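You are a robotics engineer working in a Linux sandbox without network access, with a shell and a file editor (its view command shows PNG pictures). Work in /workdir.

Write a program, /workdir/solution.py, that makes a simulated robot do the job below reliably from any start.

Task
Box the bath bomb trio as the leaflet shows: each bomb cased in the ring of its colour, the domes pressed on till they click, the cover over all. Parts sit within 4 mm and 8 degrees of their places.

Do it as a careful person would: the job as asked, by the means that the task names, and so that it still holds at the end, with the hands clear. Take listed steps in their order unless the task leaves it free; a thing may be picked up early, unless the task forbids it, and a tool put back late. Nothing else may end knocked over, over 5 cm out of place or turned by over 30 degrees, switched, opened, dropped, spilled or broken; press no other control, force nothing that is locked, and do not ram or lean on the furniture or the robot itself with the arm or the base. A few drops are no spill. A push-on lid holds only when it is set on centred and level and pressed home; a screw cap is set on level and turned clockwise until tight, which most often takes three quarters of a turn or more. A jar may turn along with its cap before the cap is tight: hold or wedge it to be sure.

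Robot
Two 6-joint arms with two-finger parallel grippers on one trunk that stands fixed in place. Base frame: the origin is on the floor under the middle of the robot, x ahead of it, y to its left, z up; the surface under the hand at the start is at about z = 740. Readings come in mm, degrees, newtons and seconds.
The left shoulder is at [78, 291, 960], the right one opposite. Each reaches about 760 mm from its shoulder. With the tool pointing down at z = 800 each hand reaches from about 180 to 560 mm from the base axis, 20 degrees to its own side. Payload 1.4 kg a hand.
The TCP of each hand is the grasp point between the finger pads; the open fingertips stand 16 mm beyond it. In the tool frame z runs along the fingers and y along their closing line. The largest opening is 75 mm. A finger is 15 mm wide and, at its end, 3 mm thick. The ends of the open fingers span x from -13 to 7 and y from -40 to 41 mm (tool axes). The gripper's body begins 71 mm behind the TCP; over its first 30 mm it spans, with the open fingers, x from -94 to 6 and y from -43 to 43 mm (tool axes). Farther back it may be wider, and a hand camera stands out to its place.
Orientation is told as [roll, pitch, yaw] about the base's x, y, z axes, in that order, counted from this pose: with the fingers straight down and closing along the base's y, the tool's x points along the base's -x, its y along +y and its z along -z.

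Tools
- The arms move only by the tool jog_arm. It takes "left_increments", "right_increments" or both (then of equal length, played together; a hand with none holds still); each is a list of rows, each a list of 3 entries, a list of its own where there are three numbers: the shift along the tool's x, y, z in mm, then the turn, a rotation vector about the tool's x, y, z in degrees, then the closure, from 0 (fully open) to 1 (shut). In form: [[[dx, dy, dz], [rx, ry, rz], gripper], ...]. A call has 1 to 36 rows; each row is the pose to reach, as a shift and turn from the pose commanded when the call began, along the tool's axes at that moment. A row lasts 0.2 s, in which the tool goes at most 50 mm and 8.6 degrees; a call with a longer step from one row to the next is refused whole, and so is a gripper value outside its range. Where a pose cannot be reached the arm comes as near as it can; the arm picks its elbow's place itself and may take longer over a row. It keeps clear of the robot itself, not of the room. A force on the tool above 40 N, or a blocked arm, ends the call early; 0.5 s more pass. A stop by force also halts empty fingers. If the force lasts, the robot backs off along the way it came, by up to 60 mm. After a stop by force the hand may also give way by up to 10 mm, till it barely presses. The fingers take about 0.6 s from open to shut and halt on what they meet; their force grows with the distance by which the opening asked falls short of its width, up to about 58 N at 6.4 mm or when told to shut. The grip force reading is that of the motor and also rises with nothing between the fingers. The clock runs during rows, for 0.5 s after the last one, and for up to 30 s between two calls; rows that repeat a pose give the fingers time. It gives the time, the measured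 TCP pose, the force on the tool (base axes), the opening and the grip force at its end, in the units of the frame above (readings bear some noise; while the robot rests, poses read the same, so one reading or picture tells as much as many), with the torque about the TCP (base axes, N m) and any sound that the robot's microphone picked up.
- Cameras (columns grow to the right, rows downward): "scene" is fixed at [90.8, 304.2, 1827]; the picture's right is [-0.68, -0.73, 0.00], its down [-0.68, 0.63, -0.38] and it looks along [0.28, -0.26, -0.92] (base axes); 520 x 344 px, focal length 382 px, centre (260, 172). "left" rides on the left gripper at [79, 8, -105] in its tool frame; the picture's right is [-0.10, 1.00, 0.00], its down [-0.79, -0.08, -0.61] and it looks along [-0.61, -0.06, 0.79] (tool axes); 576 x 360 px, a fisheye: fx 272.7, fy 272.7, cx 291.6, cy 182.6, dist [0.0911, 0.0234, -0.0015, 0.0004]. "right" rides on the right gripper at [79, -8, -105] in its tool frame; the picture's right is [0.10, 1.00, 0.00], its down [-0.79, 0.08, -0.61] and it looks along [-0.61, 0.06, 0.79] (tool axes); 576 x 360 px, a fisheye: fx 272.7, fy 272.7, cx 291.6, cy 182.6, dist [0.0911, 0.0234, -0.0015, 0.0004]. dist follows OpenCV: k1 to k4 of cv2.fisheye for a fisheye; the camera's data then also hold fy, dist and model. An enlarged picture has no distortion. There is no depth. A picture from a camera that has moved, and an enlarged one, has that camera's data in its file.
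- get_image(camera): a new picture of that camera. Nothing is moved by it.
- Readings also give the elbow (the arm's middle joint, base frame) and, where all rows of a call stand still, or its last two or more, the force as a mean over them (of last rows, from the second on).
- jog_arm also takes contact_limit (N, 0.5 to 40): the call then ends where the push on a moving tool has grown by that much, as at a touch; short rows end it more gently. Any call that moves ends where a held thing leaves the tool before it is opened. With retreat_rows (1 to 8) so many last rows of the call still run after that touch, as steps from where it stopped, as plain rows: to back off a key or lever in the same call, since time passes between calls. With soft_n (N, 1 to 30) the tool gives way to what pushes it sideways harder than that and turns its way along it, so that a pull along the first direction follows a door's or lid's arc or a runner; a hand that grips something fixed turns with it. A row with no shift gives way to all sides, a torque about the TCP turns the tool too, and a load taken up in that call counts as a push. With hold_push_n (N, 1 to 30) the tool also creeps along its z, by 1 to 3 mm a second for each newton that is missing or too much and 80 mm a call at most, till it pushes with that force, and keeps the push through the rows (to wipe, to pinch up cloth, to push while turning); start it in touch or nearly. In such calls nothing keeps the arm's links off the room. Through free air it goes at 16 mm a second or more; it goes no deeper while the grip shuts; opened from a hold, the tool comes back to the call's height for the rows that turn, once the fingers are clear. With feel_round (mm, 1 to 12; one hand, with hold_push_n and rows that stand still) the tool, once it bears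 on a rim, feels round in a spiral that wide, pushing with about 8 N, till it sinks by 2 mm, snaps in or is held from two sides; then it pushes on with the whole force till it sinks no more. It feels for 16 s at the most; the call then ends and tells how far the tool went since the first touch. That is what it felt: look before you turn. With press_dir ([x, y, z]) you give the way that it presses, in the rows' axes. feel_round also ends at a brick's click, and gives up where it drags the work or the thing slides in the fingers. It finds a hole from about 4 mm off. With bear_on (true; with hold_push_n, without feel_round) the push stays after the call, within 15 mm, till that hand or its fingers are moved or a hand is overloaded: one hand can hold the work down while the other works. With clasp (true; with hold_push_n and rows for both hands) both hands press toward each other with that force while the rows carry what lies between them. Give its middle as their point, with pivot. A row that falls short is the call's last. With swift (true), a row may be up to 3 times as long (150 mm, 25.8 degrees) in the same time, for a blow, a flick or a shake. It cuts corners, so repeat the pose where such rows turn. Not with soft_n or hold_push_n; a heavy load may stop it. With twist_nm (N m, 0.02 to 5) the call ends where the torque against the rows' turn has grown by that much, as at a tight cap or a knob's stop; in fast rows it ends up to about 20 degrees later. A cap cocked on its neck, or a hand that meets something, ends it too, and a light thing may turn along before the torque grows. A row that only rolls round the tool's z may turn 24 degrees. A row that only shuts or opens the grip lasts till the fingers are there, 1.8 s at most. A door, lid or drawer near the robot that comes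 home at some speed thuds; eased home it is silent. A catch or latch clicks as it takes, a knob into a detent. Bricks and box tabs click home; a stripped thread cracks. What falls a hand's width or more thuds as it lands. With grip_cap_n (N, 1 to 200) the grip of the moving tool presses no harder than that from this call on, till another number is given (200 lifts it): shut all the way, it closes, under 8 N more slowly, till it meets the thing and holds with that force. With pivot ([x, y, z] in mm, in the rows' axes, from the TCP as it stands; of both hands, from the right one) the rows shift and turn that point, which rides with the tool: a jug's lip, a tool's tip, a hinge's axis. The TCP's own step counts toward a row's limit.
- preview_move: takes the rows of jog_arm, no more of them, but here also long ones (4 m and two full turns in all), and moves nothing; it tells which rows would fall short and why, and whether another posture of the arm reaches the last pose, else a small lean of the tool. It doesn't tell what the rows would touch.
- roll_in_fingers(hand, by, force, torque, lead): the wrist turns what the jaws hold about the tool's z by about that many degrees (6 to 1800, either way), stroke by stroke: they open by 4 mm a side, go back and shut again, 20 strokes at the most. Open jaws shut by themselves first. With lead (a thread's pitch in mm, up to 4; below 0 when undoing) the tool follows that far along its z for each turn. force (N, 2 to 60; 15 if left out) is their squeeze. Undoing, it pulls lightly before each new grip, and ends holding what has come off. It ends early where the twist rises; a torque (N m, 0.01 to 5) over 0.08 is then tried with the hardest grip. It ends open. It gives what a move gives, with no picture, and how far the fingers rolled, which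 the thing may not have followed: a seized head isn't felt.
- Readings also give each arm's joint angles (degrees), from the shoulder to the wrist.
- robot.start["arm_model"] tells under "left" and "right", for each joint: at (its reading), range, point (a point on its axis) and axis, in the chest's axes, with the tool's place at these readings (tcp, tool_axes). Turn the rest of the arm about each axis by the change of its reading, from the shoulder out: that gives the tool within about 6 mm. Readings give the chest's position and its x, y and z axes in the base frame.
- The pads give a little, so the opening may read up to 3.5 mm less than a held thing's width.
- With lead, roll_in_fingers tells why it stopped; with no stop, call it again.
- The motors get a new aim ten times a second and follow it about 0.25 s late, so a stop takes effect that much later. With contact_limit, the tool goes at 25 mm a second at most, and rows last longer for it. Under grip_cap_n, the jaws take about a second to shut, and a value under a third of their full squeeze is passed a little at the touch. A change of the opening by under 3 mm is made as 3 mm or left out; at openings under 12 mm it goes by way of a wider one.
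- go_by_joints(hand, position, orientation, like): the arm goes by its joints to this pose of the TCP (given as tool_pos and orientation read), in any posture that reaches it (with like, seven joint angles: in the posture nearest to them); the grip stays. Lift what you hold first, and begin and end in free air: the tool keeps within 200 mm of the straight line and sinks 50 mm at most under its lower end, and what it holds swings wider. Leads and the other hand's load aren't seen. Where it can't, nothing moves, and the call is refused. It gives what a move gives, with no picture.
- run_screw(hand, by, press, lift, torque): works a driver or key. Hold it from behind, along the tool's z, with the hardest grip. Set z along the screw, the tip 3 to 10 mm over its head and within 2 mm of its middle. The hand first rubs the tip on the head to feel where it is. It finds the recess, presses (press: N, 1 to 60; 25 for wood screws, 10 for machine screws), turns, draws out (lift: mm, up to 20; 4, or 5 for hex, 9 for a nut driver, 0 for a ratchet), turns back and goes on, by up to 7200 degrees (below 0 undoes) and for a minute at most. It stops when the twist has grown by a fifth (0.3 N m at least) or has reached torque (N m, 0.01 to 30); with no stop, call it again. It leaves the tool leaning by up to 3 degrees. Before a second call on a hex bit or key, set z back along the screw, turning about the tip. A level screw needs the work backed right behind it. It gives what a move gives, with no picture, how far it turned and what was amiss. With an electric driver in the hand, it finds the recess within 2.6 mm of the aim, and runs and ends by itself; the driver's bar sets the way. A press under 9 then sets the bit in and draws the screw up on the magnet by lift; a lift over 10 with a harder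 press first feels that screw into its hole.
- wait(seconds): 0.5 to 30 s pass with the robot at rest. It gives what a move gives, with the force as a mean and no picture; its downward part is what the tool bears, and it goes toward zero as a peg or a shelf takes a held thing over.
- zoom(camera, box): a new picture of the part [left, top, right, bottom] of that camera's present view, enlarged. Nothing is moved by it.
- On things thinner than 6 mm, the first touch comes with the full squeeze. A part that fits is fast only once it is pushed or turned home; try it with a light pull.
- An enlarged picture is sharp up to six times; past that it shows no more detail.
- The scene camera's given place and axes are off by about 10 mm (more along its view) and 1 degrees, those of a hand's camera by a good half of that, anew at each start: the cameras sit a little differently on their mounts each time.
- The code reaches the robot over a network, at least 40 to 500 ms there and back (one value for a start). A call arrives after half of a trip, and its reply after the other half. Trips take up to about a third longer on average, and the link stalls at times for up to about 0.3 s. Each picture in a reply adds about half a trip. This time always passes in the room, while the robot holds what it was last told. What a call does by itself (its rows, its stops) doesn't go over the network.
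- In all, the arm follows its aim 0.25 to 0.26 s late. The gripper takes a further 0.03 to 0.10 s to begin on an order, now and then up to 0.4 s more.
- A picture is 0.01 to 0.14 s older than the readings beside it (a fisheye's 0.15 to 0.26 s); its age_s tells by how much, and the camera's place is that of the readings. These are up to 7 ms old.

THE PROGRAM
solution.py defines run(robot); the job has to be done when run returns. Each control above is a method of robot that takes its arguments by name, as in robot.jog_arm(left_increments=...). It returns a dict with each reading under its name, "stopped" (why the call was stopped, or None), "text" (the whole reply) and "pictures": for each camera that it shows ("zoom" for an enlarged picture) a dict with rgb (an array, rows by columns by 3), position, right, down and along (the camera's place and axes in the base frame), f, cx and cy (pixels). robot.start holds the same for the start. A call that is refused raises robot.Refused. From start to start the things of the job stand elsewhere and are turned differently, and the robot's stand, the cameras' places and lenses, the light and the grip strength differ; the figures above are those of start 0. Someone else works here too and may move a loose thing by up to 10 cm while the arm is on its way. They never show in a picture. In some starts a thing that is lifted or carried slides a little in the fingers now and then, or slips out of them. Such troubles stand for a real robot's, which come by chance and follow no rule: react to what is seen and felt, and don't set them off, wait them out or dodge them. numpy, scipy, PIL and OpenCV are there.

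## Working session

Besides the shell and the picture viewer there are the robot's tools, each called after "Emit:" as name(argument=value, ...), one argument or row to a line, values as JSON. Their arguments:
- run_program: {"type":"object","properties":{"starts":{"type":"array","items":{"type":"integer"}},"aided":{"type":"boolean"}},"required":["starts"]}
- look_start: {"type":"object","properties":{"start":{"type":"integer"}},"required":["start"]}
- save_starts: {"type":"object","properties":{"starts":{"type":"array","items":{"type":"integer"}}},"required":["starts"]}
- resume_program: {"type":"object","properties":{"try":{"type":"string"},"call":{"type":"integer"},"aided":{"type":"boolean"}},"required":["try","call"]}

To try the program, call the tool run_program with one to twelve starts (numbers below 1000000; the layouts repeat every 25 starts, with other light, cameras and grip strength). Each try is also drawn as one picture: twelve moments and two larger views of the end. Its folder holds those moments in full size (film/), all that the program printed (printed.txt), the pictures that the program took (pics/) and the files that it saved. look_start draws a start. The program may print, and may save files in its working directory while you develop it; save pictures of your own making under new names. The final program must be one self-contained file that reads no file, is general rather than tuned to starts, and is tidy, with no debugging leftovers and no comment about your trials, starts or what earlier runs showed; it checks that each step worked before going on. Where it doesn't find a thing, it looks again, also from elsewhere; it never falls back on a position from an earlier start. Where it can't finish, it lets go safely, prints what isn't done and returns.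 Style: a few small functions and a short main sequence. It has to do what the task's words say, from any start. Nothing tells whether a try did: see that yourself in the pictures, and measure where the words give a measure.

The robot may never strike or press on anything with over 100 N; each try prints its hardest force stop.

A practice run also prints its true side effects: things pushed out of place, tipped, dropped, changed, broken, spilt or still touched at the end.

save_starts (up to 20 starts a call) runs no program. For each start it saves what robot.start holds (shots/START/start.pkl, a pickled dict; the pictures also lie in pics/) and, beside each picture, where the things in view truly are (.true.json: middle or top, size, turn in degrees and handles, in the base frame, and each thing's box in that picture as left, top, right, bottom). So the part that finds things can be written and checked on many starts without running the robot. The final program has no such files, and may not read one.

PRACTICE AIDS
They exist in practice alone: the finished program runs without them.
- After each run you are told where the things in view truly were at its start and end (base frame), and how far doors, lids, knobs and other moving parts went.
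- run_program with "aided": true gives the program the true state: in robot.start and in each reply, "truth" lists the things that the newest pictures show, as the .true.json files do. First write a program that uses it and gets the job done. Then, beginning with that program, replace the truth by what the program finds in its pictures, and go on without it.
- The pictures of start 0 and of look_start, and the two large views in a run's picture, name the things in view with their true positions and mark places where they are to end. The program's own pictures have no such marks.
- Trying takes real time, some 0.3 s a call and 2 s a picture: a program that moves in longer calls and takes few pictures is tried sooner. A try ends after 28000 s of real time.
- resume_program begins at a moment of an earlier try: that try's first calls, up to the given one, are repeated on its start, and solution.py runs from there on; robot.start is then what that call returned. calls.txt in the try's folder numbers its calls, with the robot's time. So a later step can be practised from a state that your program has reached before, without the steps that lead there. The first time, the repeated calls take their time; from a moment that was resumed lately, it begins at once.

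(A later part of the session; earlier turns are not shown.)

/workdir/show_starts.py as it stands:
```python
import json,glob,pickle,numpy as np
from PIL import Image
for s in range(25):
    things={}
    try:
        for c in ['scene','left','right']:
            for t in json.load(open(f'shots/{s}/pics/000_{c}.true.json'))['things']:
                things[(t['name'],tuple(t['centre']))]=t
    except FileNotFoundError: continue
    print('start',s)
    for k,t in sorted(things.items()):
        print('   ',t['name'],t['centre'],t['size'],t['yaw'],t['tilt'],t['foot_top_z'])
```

```bash
cd /workdir; python3 show_starts.py | tail -n +150; cat > montage.py <<'E'
import sys
from PIL import Image, ImageDraw
def montage(files, out, cols=3, scale=1.0, labels=None):
    ims=[Image.open(f).convert('RGB') if isinstance(f,str) else Image.fromarray(f) for f in files]
    ims=[i.resize((int(i.width*scale),int(i.height*scale)),Image.LANCZOS) for i in ims]
    w=max(i.width for i in ims);h=max(i.height for i in ims)
    rows=(len(ims)+cols-1)//cols
    M=Image.new('RGB',(w*cols,h*rows))
    for k,i in enumerate(ims):
        if labels: ImageDraw.Draw(i).text((3,3),str(labels[k]),fill=(255,255,0))
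        M.paste(i,((k%cols)*w,(k//cols)*h))
    M.save(out)
if __name__=='__main__':
    montage(sys.argv[3:],sys.argv[1],int(sys.argv[2]),labels=[f.split('/')[-1] for f in sys.argv[3:]])
E
mkdir -p v; python3 - <<'E'
from montage import montage
montage([f'shots/{s}/pics/000_scene.png' for s in range(12)],'v/m0.png',3,labels=range(12))
montage([f'shots/{s}/pics/000_scene.png' for s in range(12,25)],'v/m1.png',4,labels=range(12,25))
E
```

```text
    case dome [393.0, -292.0, 762.0] [59.0, 58.0, 32.0] -110.0 0 [746.0, 778.0]
    case dome [429.0, -116.0, 762.0] [59.0, 58.0, 32.0] -67.0 0 [746.0, 778.0]
    case dome [447.0, -383.0, 762.0] [59.0, 58.0, 32.0] -168.0 0 [746.0, 778.0]
    gift tray [485.0, 70.0, 755.0] [218.0, 82.0, 18.0] 11.0 0 [746.0, 764.0]
    ribboned cover [644.0, -298.0, 788.0] [216.0, 80.0, 84.0] 5.0 0 [746.0, 830.0]
    small bath bomb [553.0, 364.0, 768.0] [45.0, 45.0, 45.0] -50.0 0 [746.0, 791.0]
    small bath bomb [679.0, 327.0, 762.0] [45.0, 45.0, 45.0] -39.0 0 [740.0, 785.0]
    small bath bomb [686.0, 128.0, 762.0] [45.0, 45.0, 45.0] -100.0 99 [728.0, 797.0]
start 12
    bath bomb board [499.0, 40.0, 747.0] [860.0, 320.0, 14.0] -90.0 0 [740.0, 754.0]
    case cup [411.0, 232.0, 760.0] [53.0, 53.0, 28.0] 67.0 0 [746.0, 774.0]
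    case cup [431.0, 444.0, 760.0] [53.0, 53.0, 28.0] -85.0 0 [746.0, 774.0]
    case cup [597.0, 499.0, 754.0] [53.0, 53.0, 28.0] 101.0 0 [740.0, 768.0]
    case dome [420.0, -23.0, 762.0] [59.0, 58.0, 32.0] -89.0 0 [746.0, 778.0]
    case dome [464.0, -340.0, 762.0] [59.0, 58.0, 32.0] -25.0 0 [746.0, 778.0]
    case dome [497.0, -253.0, 762.0] [59.0, 58.0, 32.0] 105.0 0 [746.0, 778.0]
    gift tray [549.0, 40.0, 755.0] [218.0, 82.0, 18.0] -90.0 0 [746.0, 764.0]
    ribboned cover [594.0, -245.0, 788.0] [216.0, 80.0, 84.0] -90.0 0 [746.0, 830.0]
    small bath bomb [416.0, 330.0, 768.0] [45.0, 45.0, 45.0] -87.0 0 [746.0, 791.0]
    small bath bomb [448.0, 124.0, 768.0] [45.0, 45.0, 45.0] -129.0 0 [746.0, 791.0]
    small bath bomb [677.0, 406.0, 762.0] [45.0, 45.0, 45.0] -13.0 0 [740.0, 785.0]
start 13
    bath bomb board [501.0, 46.0, 747.0] [860.0, 320.0, 14.0] -91.0 0 [740.0, 754.0]
    case cup [597.0, 214.0, 760.0] [53.0, 53.0, 28.0] -95.0 0 [746.0, 774.0]
    case cup [634.0, 319.0, 760.0] [53.0, 53.0, 28.0] -85.0 0 [746.0, 774.0]
    case cup [682.0, 470.0, 757.0] [53.0, 53.0, 28.0] -13.0 14 [735.0, 779.0]
    case dome [387.0, -233.0, 762.0] [59.0, 58.0, 32.0] -97.0 0 [746.0, 778.0]
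    case dome [406.0, -136.0, 762.0] [59.0, 58.0, 32.0] 109.0 0 [746.0, 778.0]
    case dome [440.0, -397.0, 760.0] [59.0, 58.0, 32.0] 71.0 8 [739.0, 781.0]
    gift tray [460.0, 52.0, 755.0] [218.0, 82.0, 18.0] 121.0 0 [746.0, 764.0]
    ribboned cover [666.0, -303.0, 788.0] [216.0, 80.0, 84.0] -162.0 3 [740.0, 835.0]
    small bath bomb [426.0, 290.0, 768.0] [45.0, 45.0, 45.0] 134.0 0 [746.0, 791.0]
    small bath bomb [504.0, 236.0, 772.0] [45.0, 45.0, 45.0] -91.0 0 [750.0, 795.0]
    small bath bomb [596.0, 422.0, 768.0] [45.0, 45.0, 45.0] 54.0 0 [746.0, 791.0]
start 14
    bath bomb board [447.0, 35.0, 747.0] [860.0, 320.0, 14.0] -91.0 0 [740.0, 754.0]
    case cup [521.0, 257.0, 760.0] [53.0, 53.0, 28.0] 180.0 0 [746.0, 774.0]
    case cup [610.0, 501.0, 754.0] [53.0, 53.0, 28.0] 19.0 0 [740.0, 768.0]
    case cup [627.0, 290.0, 757.0] [53.0, 53.0, 28.0] 131.0 15 [734.0, 780.0]
    case dome [343.0, -336.0, 762.0] [59.0, 58.0, 32.0] 92.0 0 [746.0, 778.0]
    case dome [389.0, -97.0, 762.0] [59.0, 58.0, 32.0] -109.0 0 [746.0, 778.0]
    case dome [455.0, -380.0, 762.0] [59.0, 58.0, 32.0] 175.0 0 [746.0, 778.0]
    gift tray [457.0, 58.0, 755.0] [218.0, 82.0, 18.0] 35.0 0 [746.0, 764.0]
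    ribboned cover [553.0, -223.0, 788.0] [216.0, 80.0, 84.0] 73.0 0 [746.0, 830.0]
    small bath bomb [348.0, 357.0, 768.0] [45.0, 45.0, 45.0] 27.0 0 [746.0, 791.0]
    small bath bomb [380.0, 215.0, 768.0] [45.0, 45.0, 45.0] -46.0 0 [746.0, 791.0]
    small bath bomb [466.0, 486.0, 762.0] [45.0, 45.0, 45.0] 135.0 0 [740.0, 785.0]
start 15
    bath bomb board [402.0, 33.0, 747.0] [860.0, 320.0, 14.0] -90.0 0 [740.0, 754.0]
    bath bomb leaflet [713.0, 105.0, 873.0] [420.0, 193.0, 265.0] -98.0 0 [740.0, 1005.0]
    case cup [480.0, 457.0, 760.0] [53.0, 53.0, 28.0] -36.0 0 [746.0, 774.0]
    case cup [515.0, -46.0, 760.0] [53.0, 53.0, 28.0] -7.0 0 [746.0, 774.0]
    case cup [579.0, 388.0, 757.0] [53.0, 53.0, 28.0] 152.0 14 [735.0, 779.0]
    case dome [290.0, -189.0, 762.0] [59.0, 58.0, 32.0] -135.0 0 [746.0, 778.0]
    case dome [296.0, -373.0, 762.0] [59.0, 58.0, 32.0] -106.0 0 [746.0, 778.0]
    case dome [308.0, -290.0, 762.0] [59.0, 58.0, 32.0] 87.0 0 [746.0, 778.0]
    gift tray [342.0, 36.0, 755.0] [218.0, 82.0, 18.0] -126.0 0 [746.0, 764.0]
    ribboned cover [570.0, -269.0, 788.0] [216.0, 80.0, 84.0] -18.0 3 [740.0, 836.0]
    small bath bomb [352.0, 235.0, 768.0] [45.0, 45.0, 45.0] 65.0 0 [746.0, 791.0]
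    small bath bomb [369.0, 453.0, 768.0] [45.0, 45.0, 45.0] -6.0 0 [746.0, 791.0]
    small bath bomb [442.0, 330.0, 768.0] [45.0, 45.0, 45.0] -157.0 0 [746.0, 791.0]
start 16
    bath bomb board [391.0, 81.0, 747.0] [860.0, 320.0, 14.0] -90.0 0 [740.0, 754.0]
    case cup [299.0, 71.0, 760.0] [53.0, 53.0, 28.0] 110.0 0 [746.0, 774.0]
    case cup [343.0, 548.0, 754.0] [53.0, 53.0, 28.0] 61.0 0 [740.0, 768.0]
    case cup [544.0, 487.0, 760.0] [53.0, 53.0, 28.0] 89.0 0 [746.0, 774.0]
    case dome [309.0, -26.0, 762.0] [59.0, 58.0, 32.0] 174.0 0 [746.0, 778.0]
    case dome [320.0, -183.0, 762.0] [59.0, 58.0, 32.0] 1.0 0 [746.0, 778.0]
    case dome [353.0, -302.0, 762.0] [59.0, 58.0, 32.0] 20.0 0 [746.0, 778.0]
    gift tray [441.0, 81.0, 755.0] [218.0, 82.0, 18.0] -90.0 0 [746.0, 764.0]
    ribboned cover [488.0, -204.0, 788.0] [216.0, 80.0, 84.0] -90.0 0 [746.0, 830.0]
    small bath bomb [314.0, 353.0, 768.0] [45.0, 45.0, 45.0] 125.0 0 [746.0, 791.0]
    small bath bomb [341.0, 165.0, 768.0] [45.0, 45.0, 45.0] -31.0 0 [746.0, 791.0]
    small bath bomb [444.0, 538.0, 762.0] [45.0, 45.0, 45.0] -122.0 0 [740.0, 785.0]
start 17
    bath bomb board [399.0, 40.0, 747.0] [860.0, 320.0, 14.0] -90.0 0 [740.0, 754.0]
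    bath bomb leaflet [726.0, 86.0, 873.0] [420.0, 193.0, 265.0] -84.0 0 [740.0, 1005.0]
    case cup [484.0, 480.0, 758.0] [53.0, 53.0, 28.0] 101.0 18 [735.0, 781.0]
    case cup [520.0, 199.0, 760.0] [53.0, 53.0, 28.0] 13.0 0 [746.0, 774.0]
    case cup [572.0, 373.0, 757.0] [53.0, 53.0, 28.0] 148.0 15 [734.0, 780.0]
    case dome [285.0, -228.0, 762.0] [59.0, 58.0, 32.0] -2.0 0 [746.0, 778.0]
    case dome [286.0, 19.0, 762.0] [59.0, 58.0, 32.0] 105.0 0 [746.0, 778.0]
    case dome [401.0, -217.0, 762.0] [59.0, 58.0, 32.0] -67.0 0 [746.0, 778.0]
    gift tray [452.0, 18.0, 755.0] [218.0, 82.0, 18.0] -69.0 0 [746.0, 764.0]
    ribboned cover [404.0, -412.0, 787.0] [216.0, 80.0, 84.0] -104.0 3 [740.0, 835.0]
    small bath bomb [306.0, 338.0, 768.0] [45.0, 45.0, 45.0] -178.0 0 [746.0, 791.0]
    small bath bomb [328.0, 132.0, 768.0] [45.0, 45.0, 45.0] -26.0 0 [746.0, 791.0]
    small bath bomb [474.0, 329.0, 768.0] [45.0, 45.0, 45.0] -141.0 0 [746.0, 791.0]
start 18
    case cup [629.0, 110.0, 760.0] [53.0, 53.0, 28.0] -64.0 0 [746.0, 774.0]
    case cup [637.0, 201.0, 760.0] [53.0, 53.0, 28.0] 43.0 0 [746.0, 774.0]
    case cup [712.0, 342.0, 760.0] [53.0, 53.0, 28.0] -98.0 0 [746.0, 774.0]
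    case dome [461.0, -412.0, 762.0] [59.0, 58.0, 32.0] 110.0 0 [746.0, 778.0]
    case dome [471.0, -264.0, 762.0] [59.0, 58.0, 32.0] -7.0 0 [746.0, 778.0]
    case dome [552.0, -390.0, 762.0] [59.0, 58.0, 32.0] 5.0 0 [746.0, 778.0]
    gift tray [501.0, -78.0, 755.0] [218.0, 82.0, 18.0] -108.0 0 [746.0, 764.0]
    ribboned cover [651.0, -334.0, 788.0] [216.0, 80.0, 84.0] -90.0 0 [746.0, 830.0]
    small bath bomb [485.0, 241.0, 768.0] [45.0, 45.0, 45.0] -172.0 0 [746.0, 791.0]
    small bath bomb [496.0, 159.0, 768.0] [45.0, 45.0, 45.0] -1.0 0 [746.0, 791.0]
    small bath bomb [621.0, 403.0, 762.0] [45.0, 45.0, 45.0] -80.0 0 [740.0, 785.0]
start 19
    bath bomb board [449.0, -35.0, 747.0] [860.0, 320.0, 14.0] -90.0 0 [740.0, 754.0]
    case cup [362.0, 327.0, 760.0] [53.0, 53.0, 28.0] 149.0 0 [746.0, 774.0]
    case cup [536.0, 138.0, 760.0] [53.0, 53.0, 28.0] -173.0 0 [746.0, 774.0]
    case cup [630.0, 303.0, 754.0] [53.0, 53.0, 28.0] 133.0 0 [740.0, 768.0]
    case dome [370.0, -429.0, 762.0] [59.0, 58.0, 32.0] -83.0 0 [746.0, 778.0]
    case dome [373.0, -25.0, 762.0] [59.0, 58.0, 32.0] 29.0 0 [746.0, 778.0]
    case dome [409.0, -326.0, 762.0] [59.0, 58.0, 32.0] -66.0 0 [746.0, 778.0]
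    gift tray [499.0, -35.0, 755.0] [218.0, 82.0, 18.0] -90.0 0 [746.0, 764.0]
    ribboned cover [583.0, -390.0, 788.0] [216.0, 80.0, 84.0] -130.0 0 [746.0, 830.0]
    small bath bomb [411.0, 82.0, 768.0] [45.0, 45.0, 45.0] -173.0 0 [746.0, 791.0]
    small bath bomb [526.0, 454.0, 762.0] [45.0, 45.0, 45.0] 99.0 0 [740.0, 785.0]
    small bath bomb [531.0, 295.0, 768.0] [45.0, 45.0, 45.0] 54.0 0 [746.0, 791.0]
start 20
    bath bomb board [326.0, -105.0, 747.0] [860.0, 320.0, 14.0] -90.0 0 [740.0, 754.0]
    bath bomb leaflet [659.0, -130.0, 873.0] [420.0, 193.0, 265.0] -75.0 0 [740.0, 1005.0]
    case cup [220.0, -18.0, 760.0] [53.0, 53.0, 28.0] -116.0 0 [746.0, 774.0]
    case cup [475.0, 172.0, 760.0] [53.0, 53.0, 28.0] -91.0 0 [746.0, 774.0]
    case cup [525.0, 257.0, 754.0] [53.0, 53.0, 28.0] 148.0 0 [740.0, 768.0]
    case dome [201.0, -573.0, 756.0] [59.0, 58.0, 32.0] -2.0 0 [740.0, 772.0]
    case dome [249.0, -130.0, 762.0] [59.0, 58.0, 32.0] 32.0 0 [746.0, 778.0]
    case dome [309.0, -355.0, 762.0] [59.0, 58.0, 32.0] 98.0 0 [746.0, 778.0]
    gift tray [376.0, -105.0, 755.0] [218.0, 82.0, 18.0] -90.0 0 [746.0, 764.0]
    ribboned cover [452.0, -498.0, 788.0] [216.0, 80.0, 84.0] 65.0 0 [746.0, 830.0]
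    small bath bomb [249.0, 260.0, 768.0] [45.0, 45.0, 45.0] 173.0 0 [746.0, 791.0]
    small bath bomb [253.0, 131.0, 768.0] [45.0, 45.0, 45.0] 68.0 0 [746.0, 791.0]
    small bath bomb [294.0, 32.0, 768.0] [45.0, 45.0, 45.0] -9.0 0 [746.0, 791.0]
start 21
    bath bomb board [391.0, 45.0, 747.0] [860.0, 320.0, 14.0] -90.0 0 [740.0, 754.0]
    case cup [451.0, 410.0, 760.0] [53.0, 53.0, 28.0] -21.0 0 [746.0, 774.0]
    case cup [542.0, 113.0, 760.0] [53.0, 53.0, 28.0] -174.0 0 [746.0, 774.0]
    case cup [575.0, 466.0, 754.0] [53.0, 53.0, 28.0] 171.0 0 [740.0, 768.0]
    case dome [283.0, -94.0, 762.0] [59.0, 58.0, 32.0] -29.0 0 [746.0, 778.0]
    case dome [288.0, -245.0, 762.0] [59.0, 58.0, 32.0] -41.0 0 [746.0, 778.0]
    case dome [473.0, -455.0, 756.0] [59.0, 58.0, 32.0] 44.0 0 [740.0, 772.0]
    gift tray [374.0, 37.0, 755.0] [218.0, 82.0, 18.0] 0.0 0 [746.0, 764.0]
    ribboned cover [512.0, -242.0, 788.0] [216.0, 80.0, 84.0] -92.0 0 [746.0, 830.0]
    small bath bomb [353.0, 428.0, 768.0] [45.0, 45.0, 45.0] -179.0 0 [746.0, 791.0]
    small bath bomb [399.0, 125.0, 768.0] [45.0, 45.0, 45.0] -162.0 0 [746.0, 791.0]
    small bath bomb [541.0, 396.0, 768.0] [45.0, 45.0, 45.0] 31.0 0 [746.0, 791.0]
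start 22
    bath bomb board [499.0, -60.0, 747.0] [860.0, 320.0, 14.0] -90.0 0 [740.0, 754.0]
    case cup [407.0, 306.0, 760.0] [53.0, 53.0, 28.0] 30.0 0 [746.0, 774.0]
    case cup [564.0, 259.0, 760.0] [53.0, 53.0, 28.0] -141.0 0 [746.0, 774.0]
    case cup [633.0, 128.0, 760.0] [53.0, 53.0, 28.0] 8.0 0 [746.0, 774.0]
    case dome [392.0, -417.0, 762.0] [59.0, 58.0, 32.0] -64.0 0 [746.0, 778.0]
    case dome [406.0, -222.0, 762.0] [59.0, 58.0, 32.0] -95.0 0 [746.0, 778.0]
    case dome [525.0, -503.0, 760.0] [59.0, 58.0, 32.0] -159.0 9 [739.0, 782.0]
    gift tray [549.0, -60.0, 755.0] [218.0, 82.0, 18.0] -90.0 0 [746.0, 764.0]
    ribboned cover [599.0, -296.0, 788.0] [216.0, 80.0, 84.0] -96.0 0 [746.0, 830.0]
    small bath bomb [418.0, 235.0, 768.0] [45.0, 45.0, 45.0] 89.0 0 [746.0, 791.0]
    small bath bomb [466.0, -102.0, 768.0] [45.0, 45.0, 45.0] 114.0 0 [746.0, 791.0]
    small bath bomb [589.0, 397.0, 762.0] [45.0, 45.0, 45.0] -6.0 0 [740.0, 785.0]
start 23
    case cup [536.0, 378.0, 760.0] [53.0, 53.0, 28.0] -67.0 0 [746.0, 774.0]
    case cup [562.0, 475.0, 760.0] [53.0, 53.0, 28.0] 116.0 0 [746.0, 774.0]
    case cup [565.0, 269.0, 760.0] [53.0, 53.0, 28.0] -13.0 0 [746.0, 774.0]
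    case dome [368.0, -329.0, 762.0] [59.0, 58.0, 32.0] -52.0 0 [746.0, 778.0]
    case dome [448.0, -56.0, 762.0] [59.0, 58.0, 32.0] -10.0 0 [746.0, 778.0]
    case dome [485.0, -379.0, 756.0] [59.0, 58.0, 32.0] 123.0 0 [740.0, 772.0]
    gift tray [434.0, 66.0, 755.0] [218.0, 82.0, 18.0] 173.0 0 [746.0, 764.0]
    ribboned cover [625.0, -219.0, 787.0] [216.0, 80.0, 84.0] -155.0 3 [740.0, 835.0]
    small bath bomb [335.0, 327.0, 768.0] [45.0, 45.0, 45.0] -76.0 0 [746.0, 791.0]
    small bath bomb [359.0, 416.0, 768.0] [45.0, 45.0, 45.0] -46.0 0 [746.0, 791.0]
    small bath bomb [412.0, 232.0, 768.0] [45.0, 45.0, 45.0] -42.0 0 [746.0, 791.0]
start 24
    case cup [608.0, 131.0, 760.0] [53.0, 53.0, 28.0] -66.0 0 [746.0, 774.0]
    case cup [627.0, 292.0, 760.0] [53.0, 53.0, 28.0] -85.0 0 [746.0, 774.0]
    case cup [683.0, 389.0, 760.0] [53.0, 53.0, 28.0] -120.0 0 [746.0, 774.0]
    case dome [489.0, -242.0, 762.0] [59.0, 58.0, 32.0] 170.0 0 [746.0, 778.0]
    case dome [528.0, -374.0, 762.0] [59.0, 58.0, 32.0] 157.0 0 [746.0, 778.0]
    case dome [688.0, -134.0, 762.0] [59.0, 58.0, 32.0] -81.0 0 [746.0, 778.0]
    gift tray [502.0, 20.0, 755.0] [218.0, 82.0, 18.0] -3.0 0 [746.0, 764.0]
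    ribboned cover [710.0, -311.0, 788.0] [216.0, 80.0, 84.0] 102.0 4 [740.0, 835.0]
    small bath bomb [448.0, 411.0, 768.0] [45.0, 45.0, 45.0] 16.0 0 [746.0, 791.0]
    small bath bomb [464.0, 336.0, 768.0] [45.0, 45.0, 45.0] 29.0 0 [746.0, 791.0]
    small bath bomb [533.0, 134.0, 768.0] [45.0, 45.0, 45.0] -172.0 0 [746.0, 791.0]
```

View /workdir/v/m0.png

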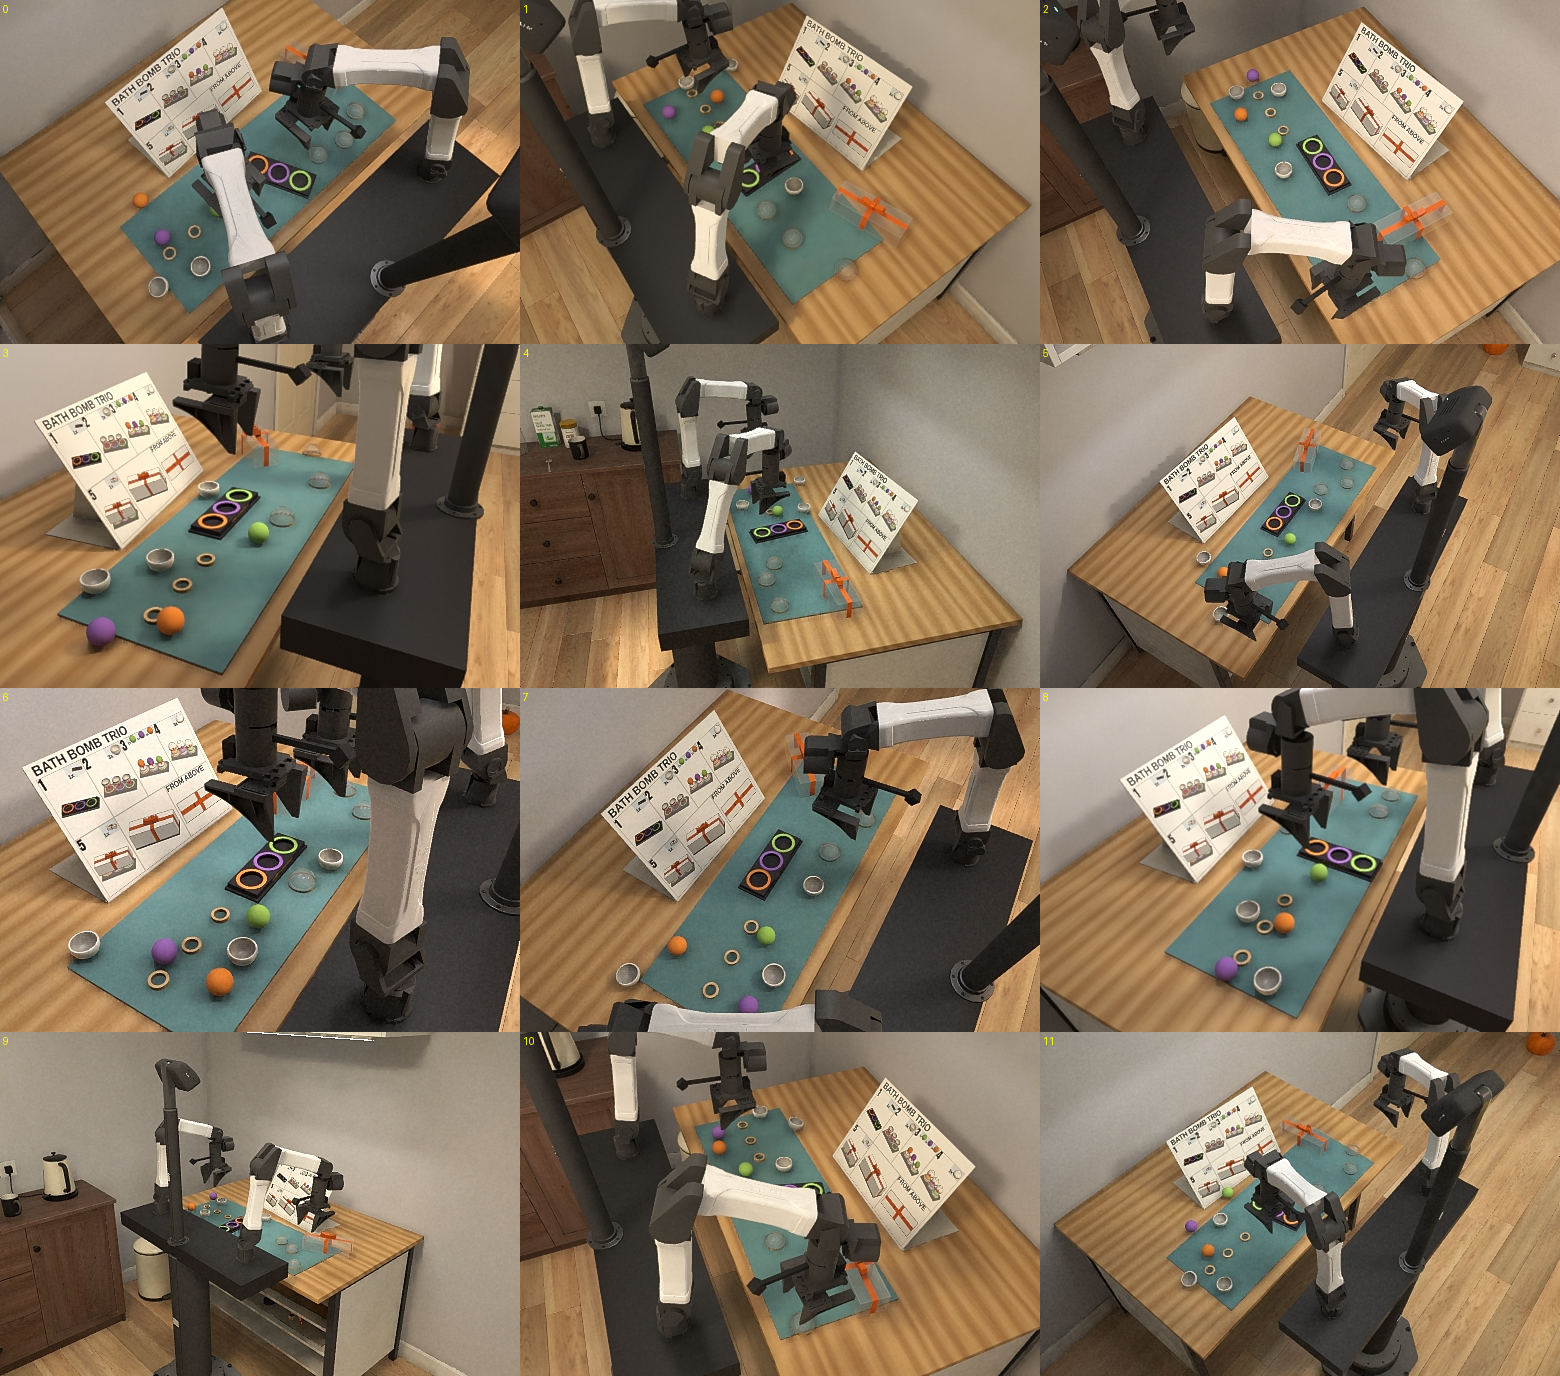

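View /workdir/v/m1.png

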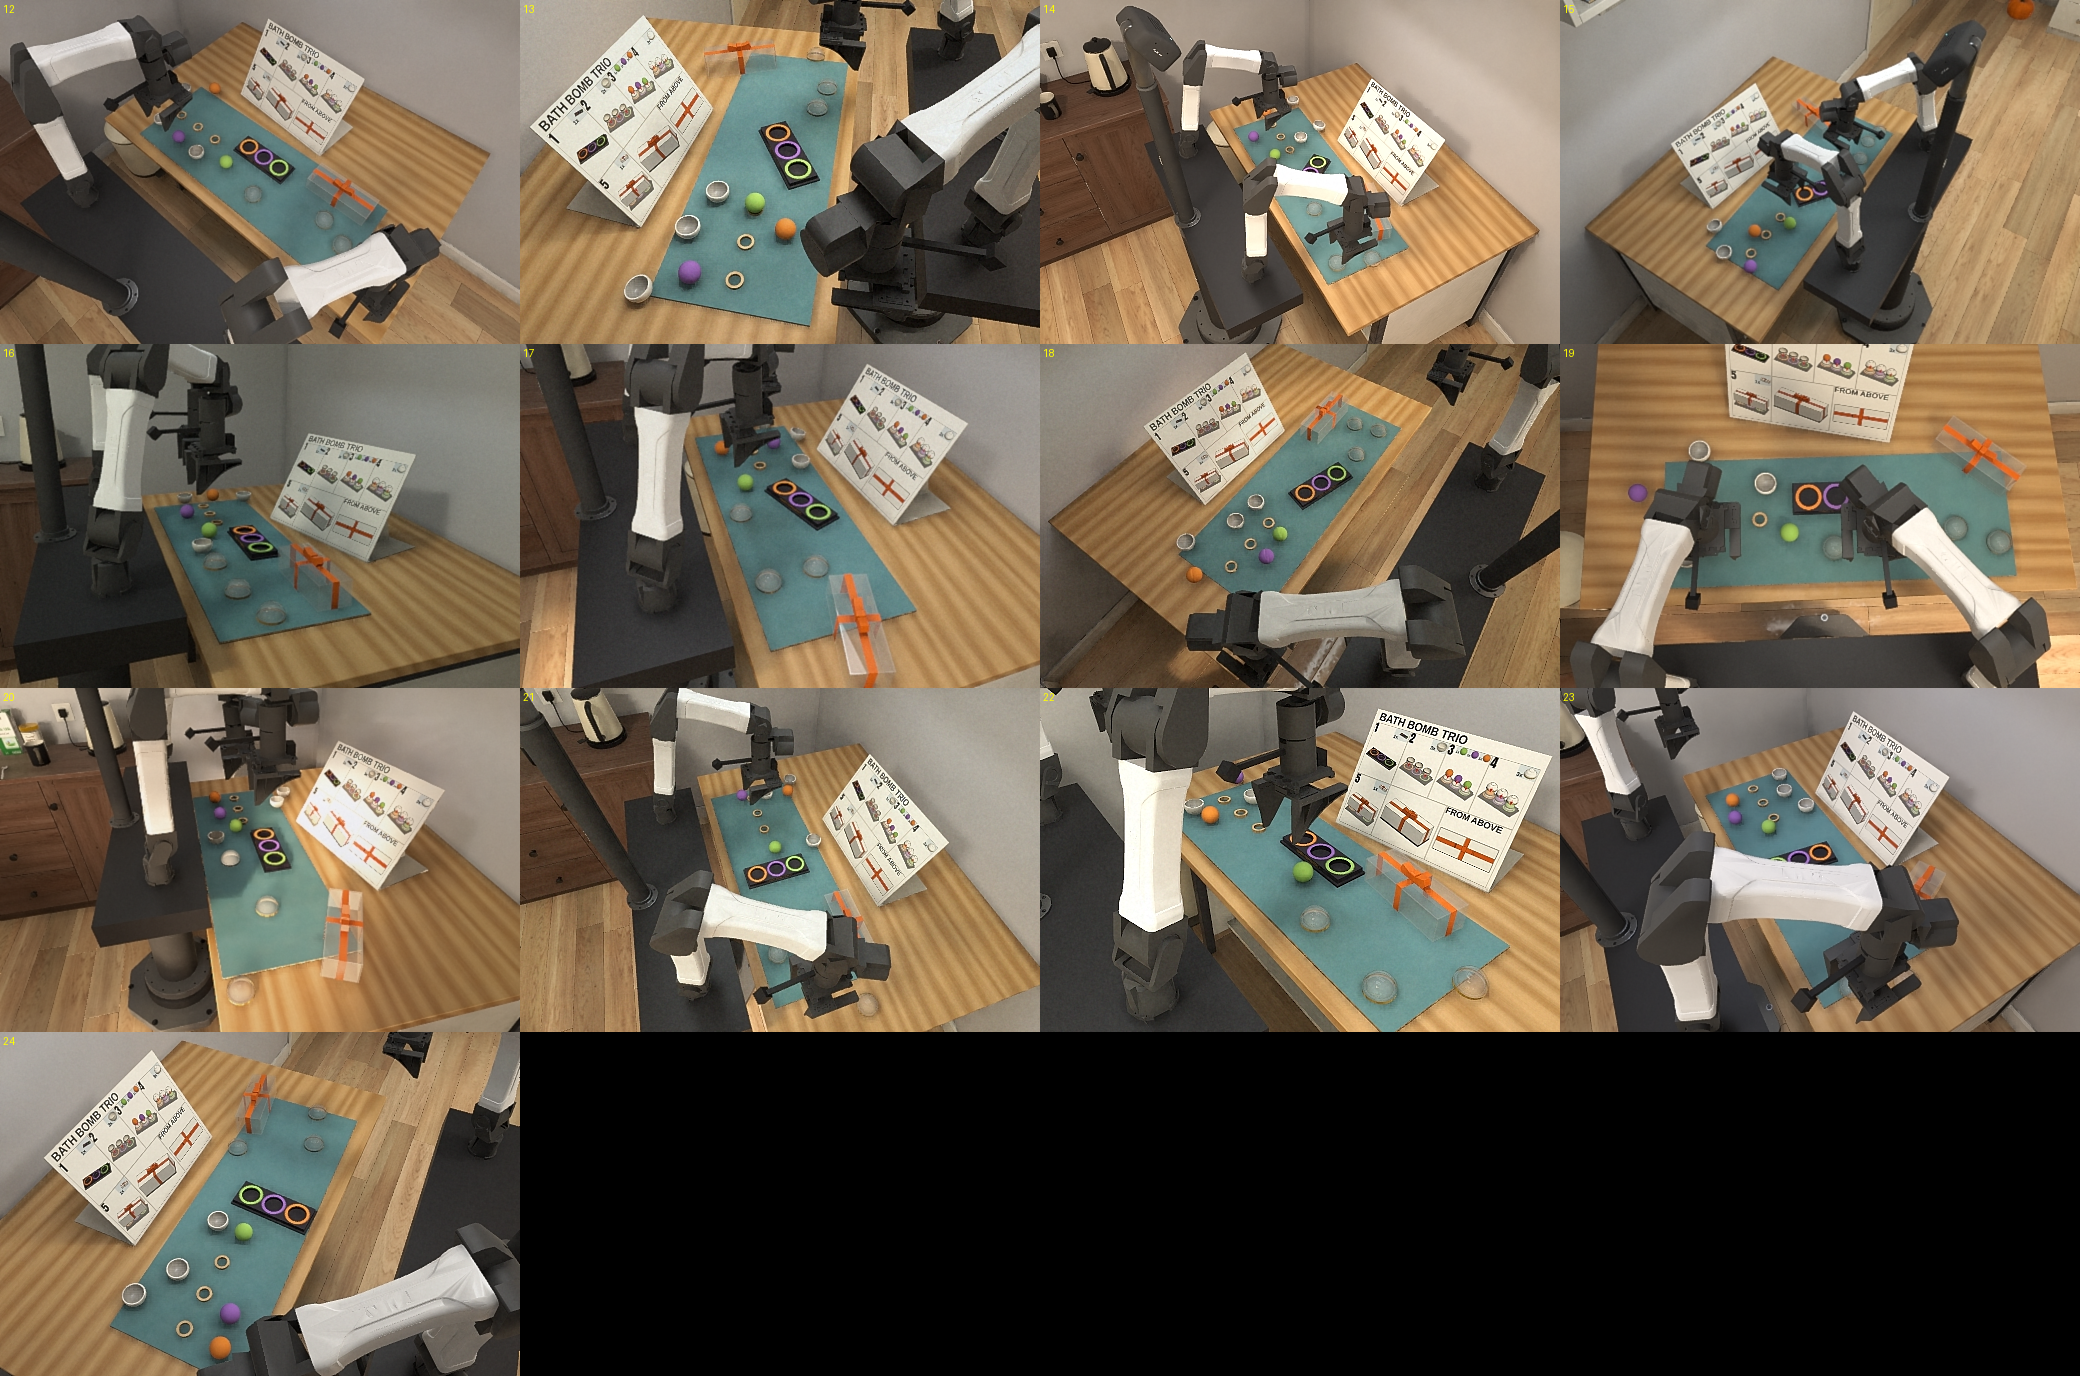

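```bash
cd /workdir; cat > solution.py <<'E'
import numpy as np
from PIL import Image
def run(robot):
    def z(name,cam,box):
        r=robot.zoom(camera=cam,box=box)
        p=r['pictures']['zoom']
        Image.fromarray(p['rgb']).save(name+'.png')
        print(name,{k:(v.shape if k=='rgb' else v) for k,v in p.items()})
        print(r['text'])
    z('leaflet','scene',[290,15,520,205])
    z('leaflet_a','scene',[315,25,425,105])
    z('leaflet_b','scene',[410,45,520,130])
    z('leaflet_c','scene',[295,85,405,165])
    z('leaflet_d','scene',[380,110,490,200])
    z('tray','scene',[235,135,335,205])
    z('cover','scene',[320,155,440,255])
    z('dome','scene',[250,205,305,250])
    z('dome2','scene',[400,270,460,320])
    z('cups','scene',[135,95,225,145])
    print(robot.start.get('truth'))
E
```

```text
(no output)
```

Emit:
run_program(
  starts=[22],
  aided=true,
)

```text
start 22: the program ran to its end; ended at 5 s after 10 calls; force stops 0; side effects: none; picture: runs/003_start22/film.png
truly, at the start (base frame, mm): gift tray middle [549.0, -60.0, 755.0], turned -90.0 degrees; case cup middle [633.0, 128.0, 760.0], turned 8.0 degrees; small bath bomb middle [418.0, 235.0, 768.0], turned 89.0 degrees; case cup middle [564.0, 259.0, 760.0], turned -141.0 degrees; small bath bomb middle [589.0, 397.0, 762.0], turned -6.0 degrees; case cup middle [407.0, 306.0, 760.0], turned 30.0 degrees; small bath bomb middle [466.0, -102.0, 768.0], turned 114.0 degrees; ribboned cover middle [599.0, -296.0, 788.0], turned -96.0 degrees; case dome middle [406.0, -222.0, 762.0], turned -95.0 degrees; case dome middle [525.0, -503.0, 760.0], turned -159.0 degrees; case dome middle [392.0, -417.0, 762.0], turned -64.0 degrees; bath bomb board middle [499.0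, -60.0, 747.0], turned -90.0 degrees
truly, at the end (base frame, mm): gift tray middle [549.0, -60.0, 755.0], turned -90.0 degrees; case cup middle [633.0, 128.0, 760.0], turned 8.0 degrees; small bath bomb middle [418.0, 235.0, 768.0], turned 89.0 degrees; case cup middle [564.0, 259.0, 760.0], turned -141.0 degrees; small bath bomb middle [589.0, 397.0, 762.0], turned -6.0 degrees; case cup middle [407.0, 306.0, 760.0], turned 30.0 degrees; small bath bomb middle [466.0, -102.0, 768.0], turned 114.0 degrees; ribboned cover middle [599.0, -296.0, 788.0], turned -96.0 degrees; case dome middle [406.0, -222.0, 762.0], turned -95.0 degrees; case dome middle [525.0, -503.0, 760.0], turned -159.0 degrees; case dome middle [392.0, -417.0, 762.0], turned -64.0 degrees; bath bomb board middle [499.0, -60.0, 747.0], turned -90.0 degrees
-0.8018]), 'along': array([ 0.4838,  0.6394, -0.5976]), 'f': 3612.5, 'cx': 126.2, 'cy': -252.3, 'age_s': 0.124, 'rgb': (344, 520, 3)}
7.64 times; it has an f, cx and cy of its own
dome2 {'position': array([ -24.3, -748.8, 1390.9]), 'right': array([ 0.7975, -0.6034,  0.    ]), 'down': array([-0.3606, -0.4765, -0.8018]), 'along': array([ 0.4838,  0.6394, -0.5976]), 'f': 3251.3, 'cx': -909.6, 'cy': -674.2, 'age_s': 0.113, 'rgb': (344, 520, 3)}
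6.88 times; it has an f, cx and cy of its own
cups {'position': array([ -24.3, -748.8, 1390.9]), 'right': array([ 0.7975, -0.6034,  0.    ]), 'down': array([-0.3606, -0.4765, -0.8018]), 'along': array([ 0.4838,  0.6394, -0.5976]), 'f': 2730.4, 'cx': 722.2, 'cy': 472.4, 'age_s': 0.105, 'rgb': (344, 520, 3)}
5.78 times; it has an f, cx and cy of its own
[{'name': 'gift tray', 'centre': [549.0, -60.0, 755.0], 'size': [218.0, 82.0, 18.0], 'yaw': -90.0, 'tilt': 0, 'foot_top_z': [746.0, 764.0]}, {'name': 'case cup', 'centre': [633.0, 128.0, 760.0], 'size': [53.0, 53.0, 28.0], 'yaw': 8.0, 'tilt': 0, 'foot_top_z': [746.0, 774.0]}, {'name': 'small bath bomb', 'centre': [418.0, 235.0, 768.0], 'size': [45.0, 45.0, 45.0], 'yaw': 89.0, 'tilt': 0, 'foot_top_z': [746.0, 791.0]}, {'name': 'case cup', 'centre': [564.0, 259.0, 760.0], 'size': [53.0, 53.0, 28.0], 'yaw': -141.0, 'tilt': 0, 'foot_top_z': [746.0, 774.0]}, {'name': 'small bath bomb', 'centre': [589.0, 397.0, 762.0], 'size': [45.0, 45.0, 45.0], 'yaw': -6.0, 'tilt': 0, 'foot_top_z': [740.0, 785.0]}, {'name': 'case cup', 'centre': [407.0, 306.0, 760.0], 'size': [53.0, 53.0, 28.0], 'yaw': 30.0, 'tilt': 0, 'foot_top_z': [746.0, 774.0]}, {'name': 'small bath bomb', 'centre': [466.0, -102.0, 768.0], 'size': [45.0, 45.0, 45.0], 'yaw': 114.0, 'tilt': 0, 'foot_top_z': [746.0, 791.0]}, {'name': 'ribboned cover', 'centre': [599.0, -296.0, 788.0], 'size': [216.0, 80.0, 84.0], 'yaw': -96.0, 'tilt': 0, 'foot_top_z': [746.0, 830.0]}, {'name': 'case dome', 'centre': [406.0, -222.0, 762.0], 'size': [59.0, 58.0, 32.0], 'yaw': -95.0, 'tilt': 0, 'foot_top_z': [746.0, 778.0]}, {'name': 'case dome', 'centre': [525.0, -503.0, 760.0], 'size': [59.0, 58.0, 32.0], 'yaw': -159.0, 'tilt': 9, 'foot_top_z': [739.0, 782.0]}, {'name': 'case dome', 'centre': [392.0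, -417.0, 762.0], 'size': [59.0, 58.0, 32.0], 'yaw': -64.0, 'tilt': 0, 'foot_top_z': [746.0, 778.0]}, {'name': 'bath bomb board', 'centre': [499.0, -60.0, 747.0], 'size': [860.0, 320.0, 14.0], 'yaw': -90.0, 'tilt': 0, 'foot_top_z': [740.0, 754.0]}]
```

```bash
cd /workdir; ls -R runs/003_start22; cat runs/003_start22/calls.txt; cd runs/003_start22; python3 ../../montage.py ../../v/m.png 3 leaflet*.png tray.png cover.png dome.png dome2.png cups.png
```

```text
runs/003_start22:
calls.txt
cover.png
cups.png
dome.png
dome2.png
film
film.png
leaflet.png
leaflet_a.png
leaflet_b.png
leaflet_c.png
leaflet_d.png
pics
printed.txt
solution.py
tray.png

runs/003_start22/film:
00_0s.png
01_0s.png
02_0s.png
03_5s.png
04_5s.png
05_5s.png
06_5s.png
07_5s.png
08_5s.png
09_5s.png
10_5s.png
11_5s.png

runs/003_start22/pics:
000_left.json
000_left.png
000_right.json
000_right.png
000_scene.json
000_scene.png
001_zoom.json
001_zoom.png
002_zoom.json
002_zoom.png
003_zoom.json
003_zoom.png
004_zoom.json
004_zoom.png
005_zoom.json
005_zoom.png
006_zoom.json
006_zoom.png
007_zoom.json
007_zoom.png
008_zoom.json
008_zoom.png
009_zoom.json
009_zoom.png
010_zoom.json
010_zoom.png
1 0.2 s zoom
2 0.7 s zoom
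3 1.2 s zoom
4 1.7 s zoom
5 2.2 s zoom
6 2.7 s zoom
7 3.2 s zoom
8 3.7 s zoom
9 4.5 s zoom
10 5.0 s zoom
```

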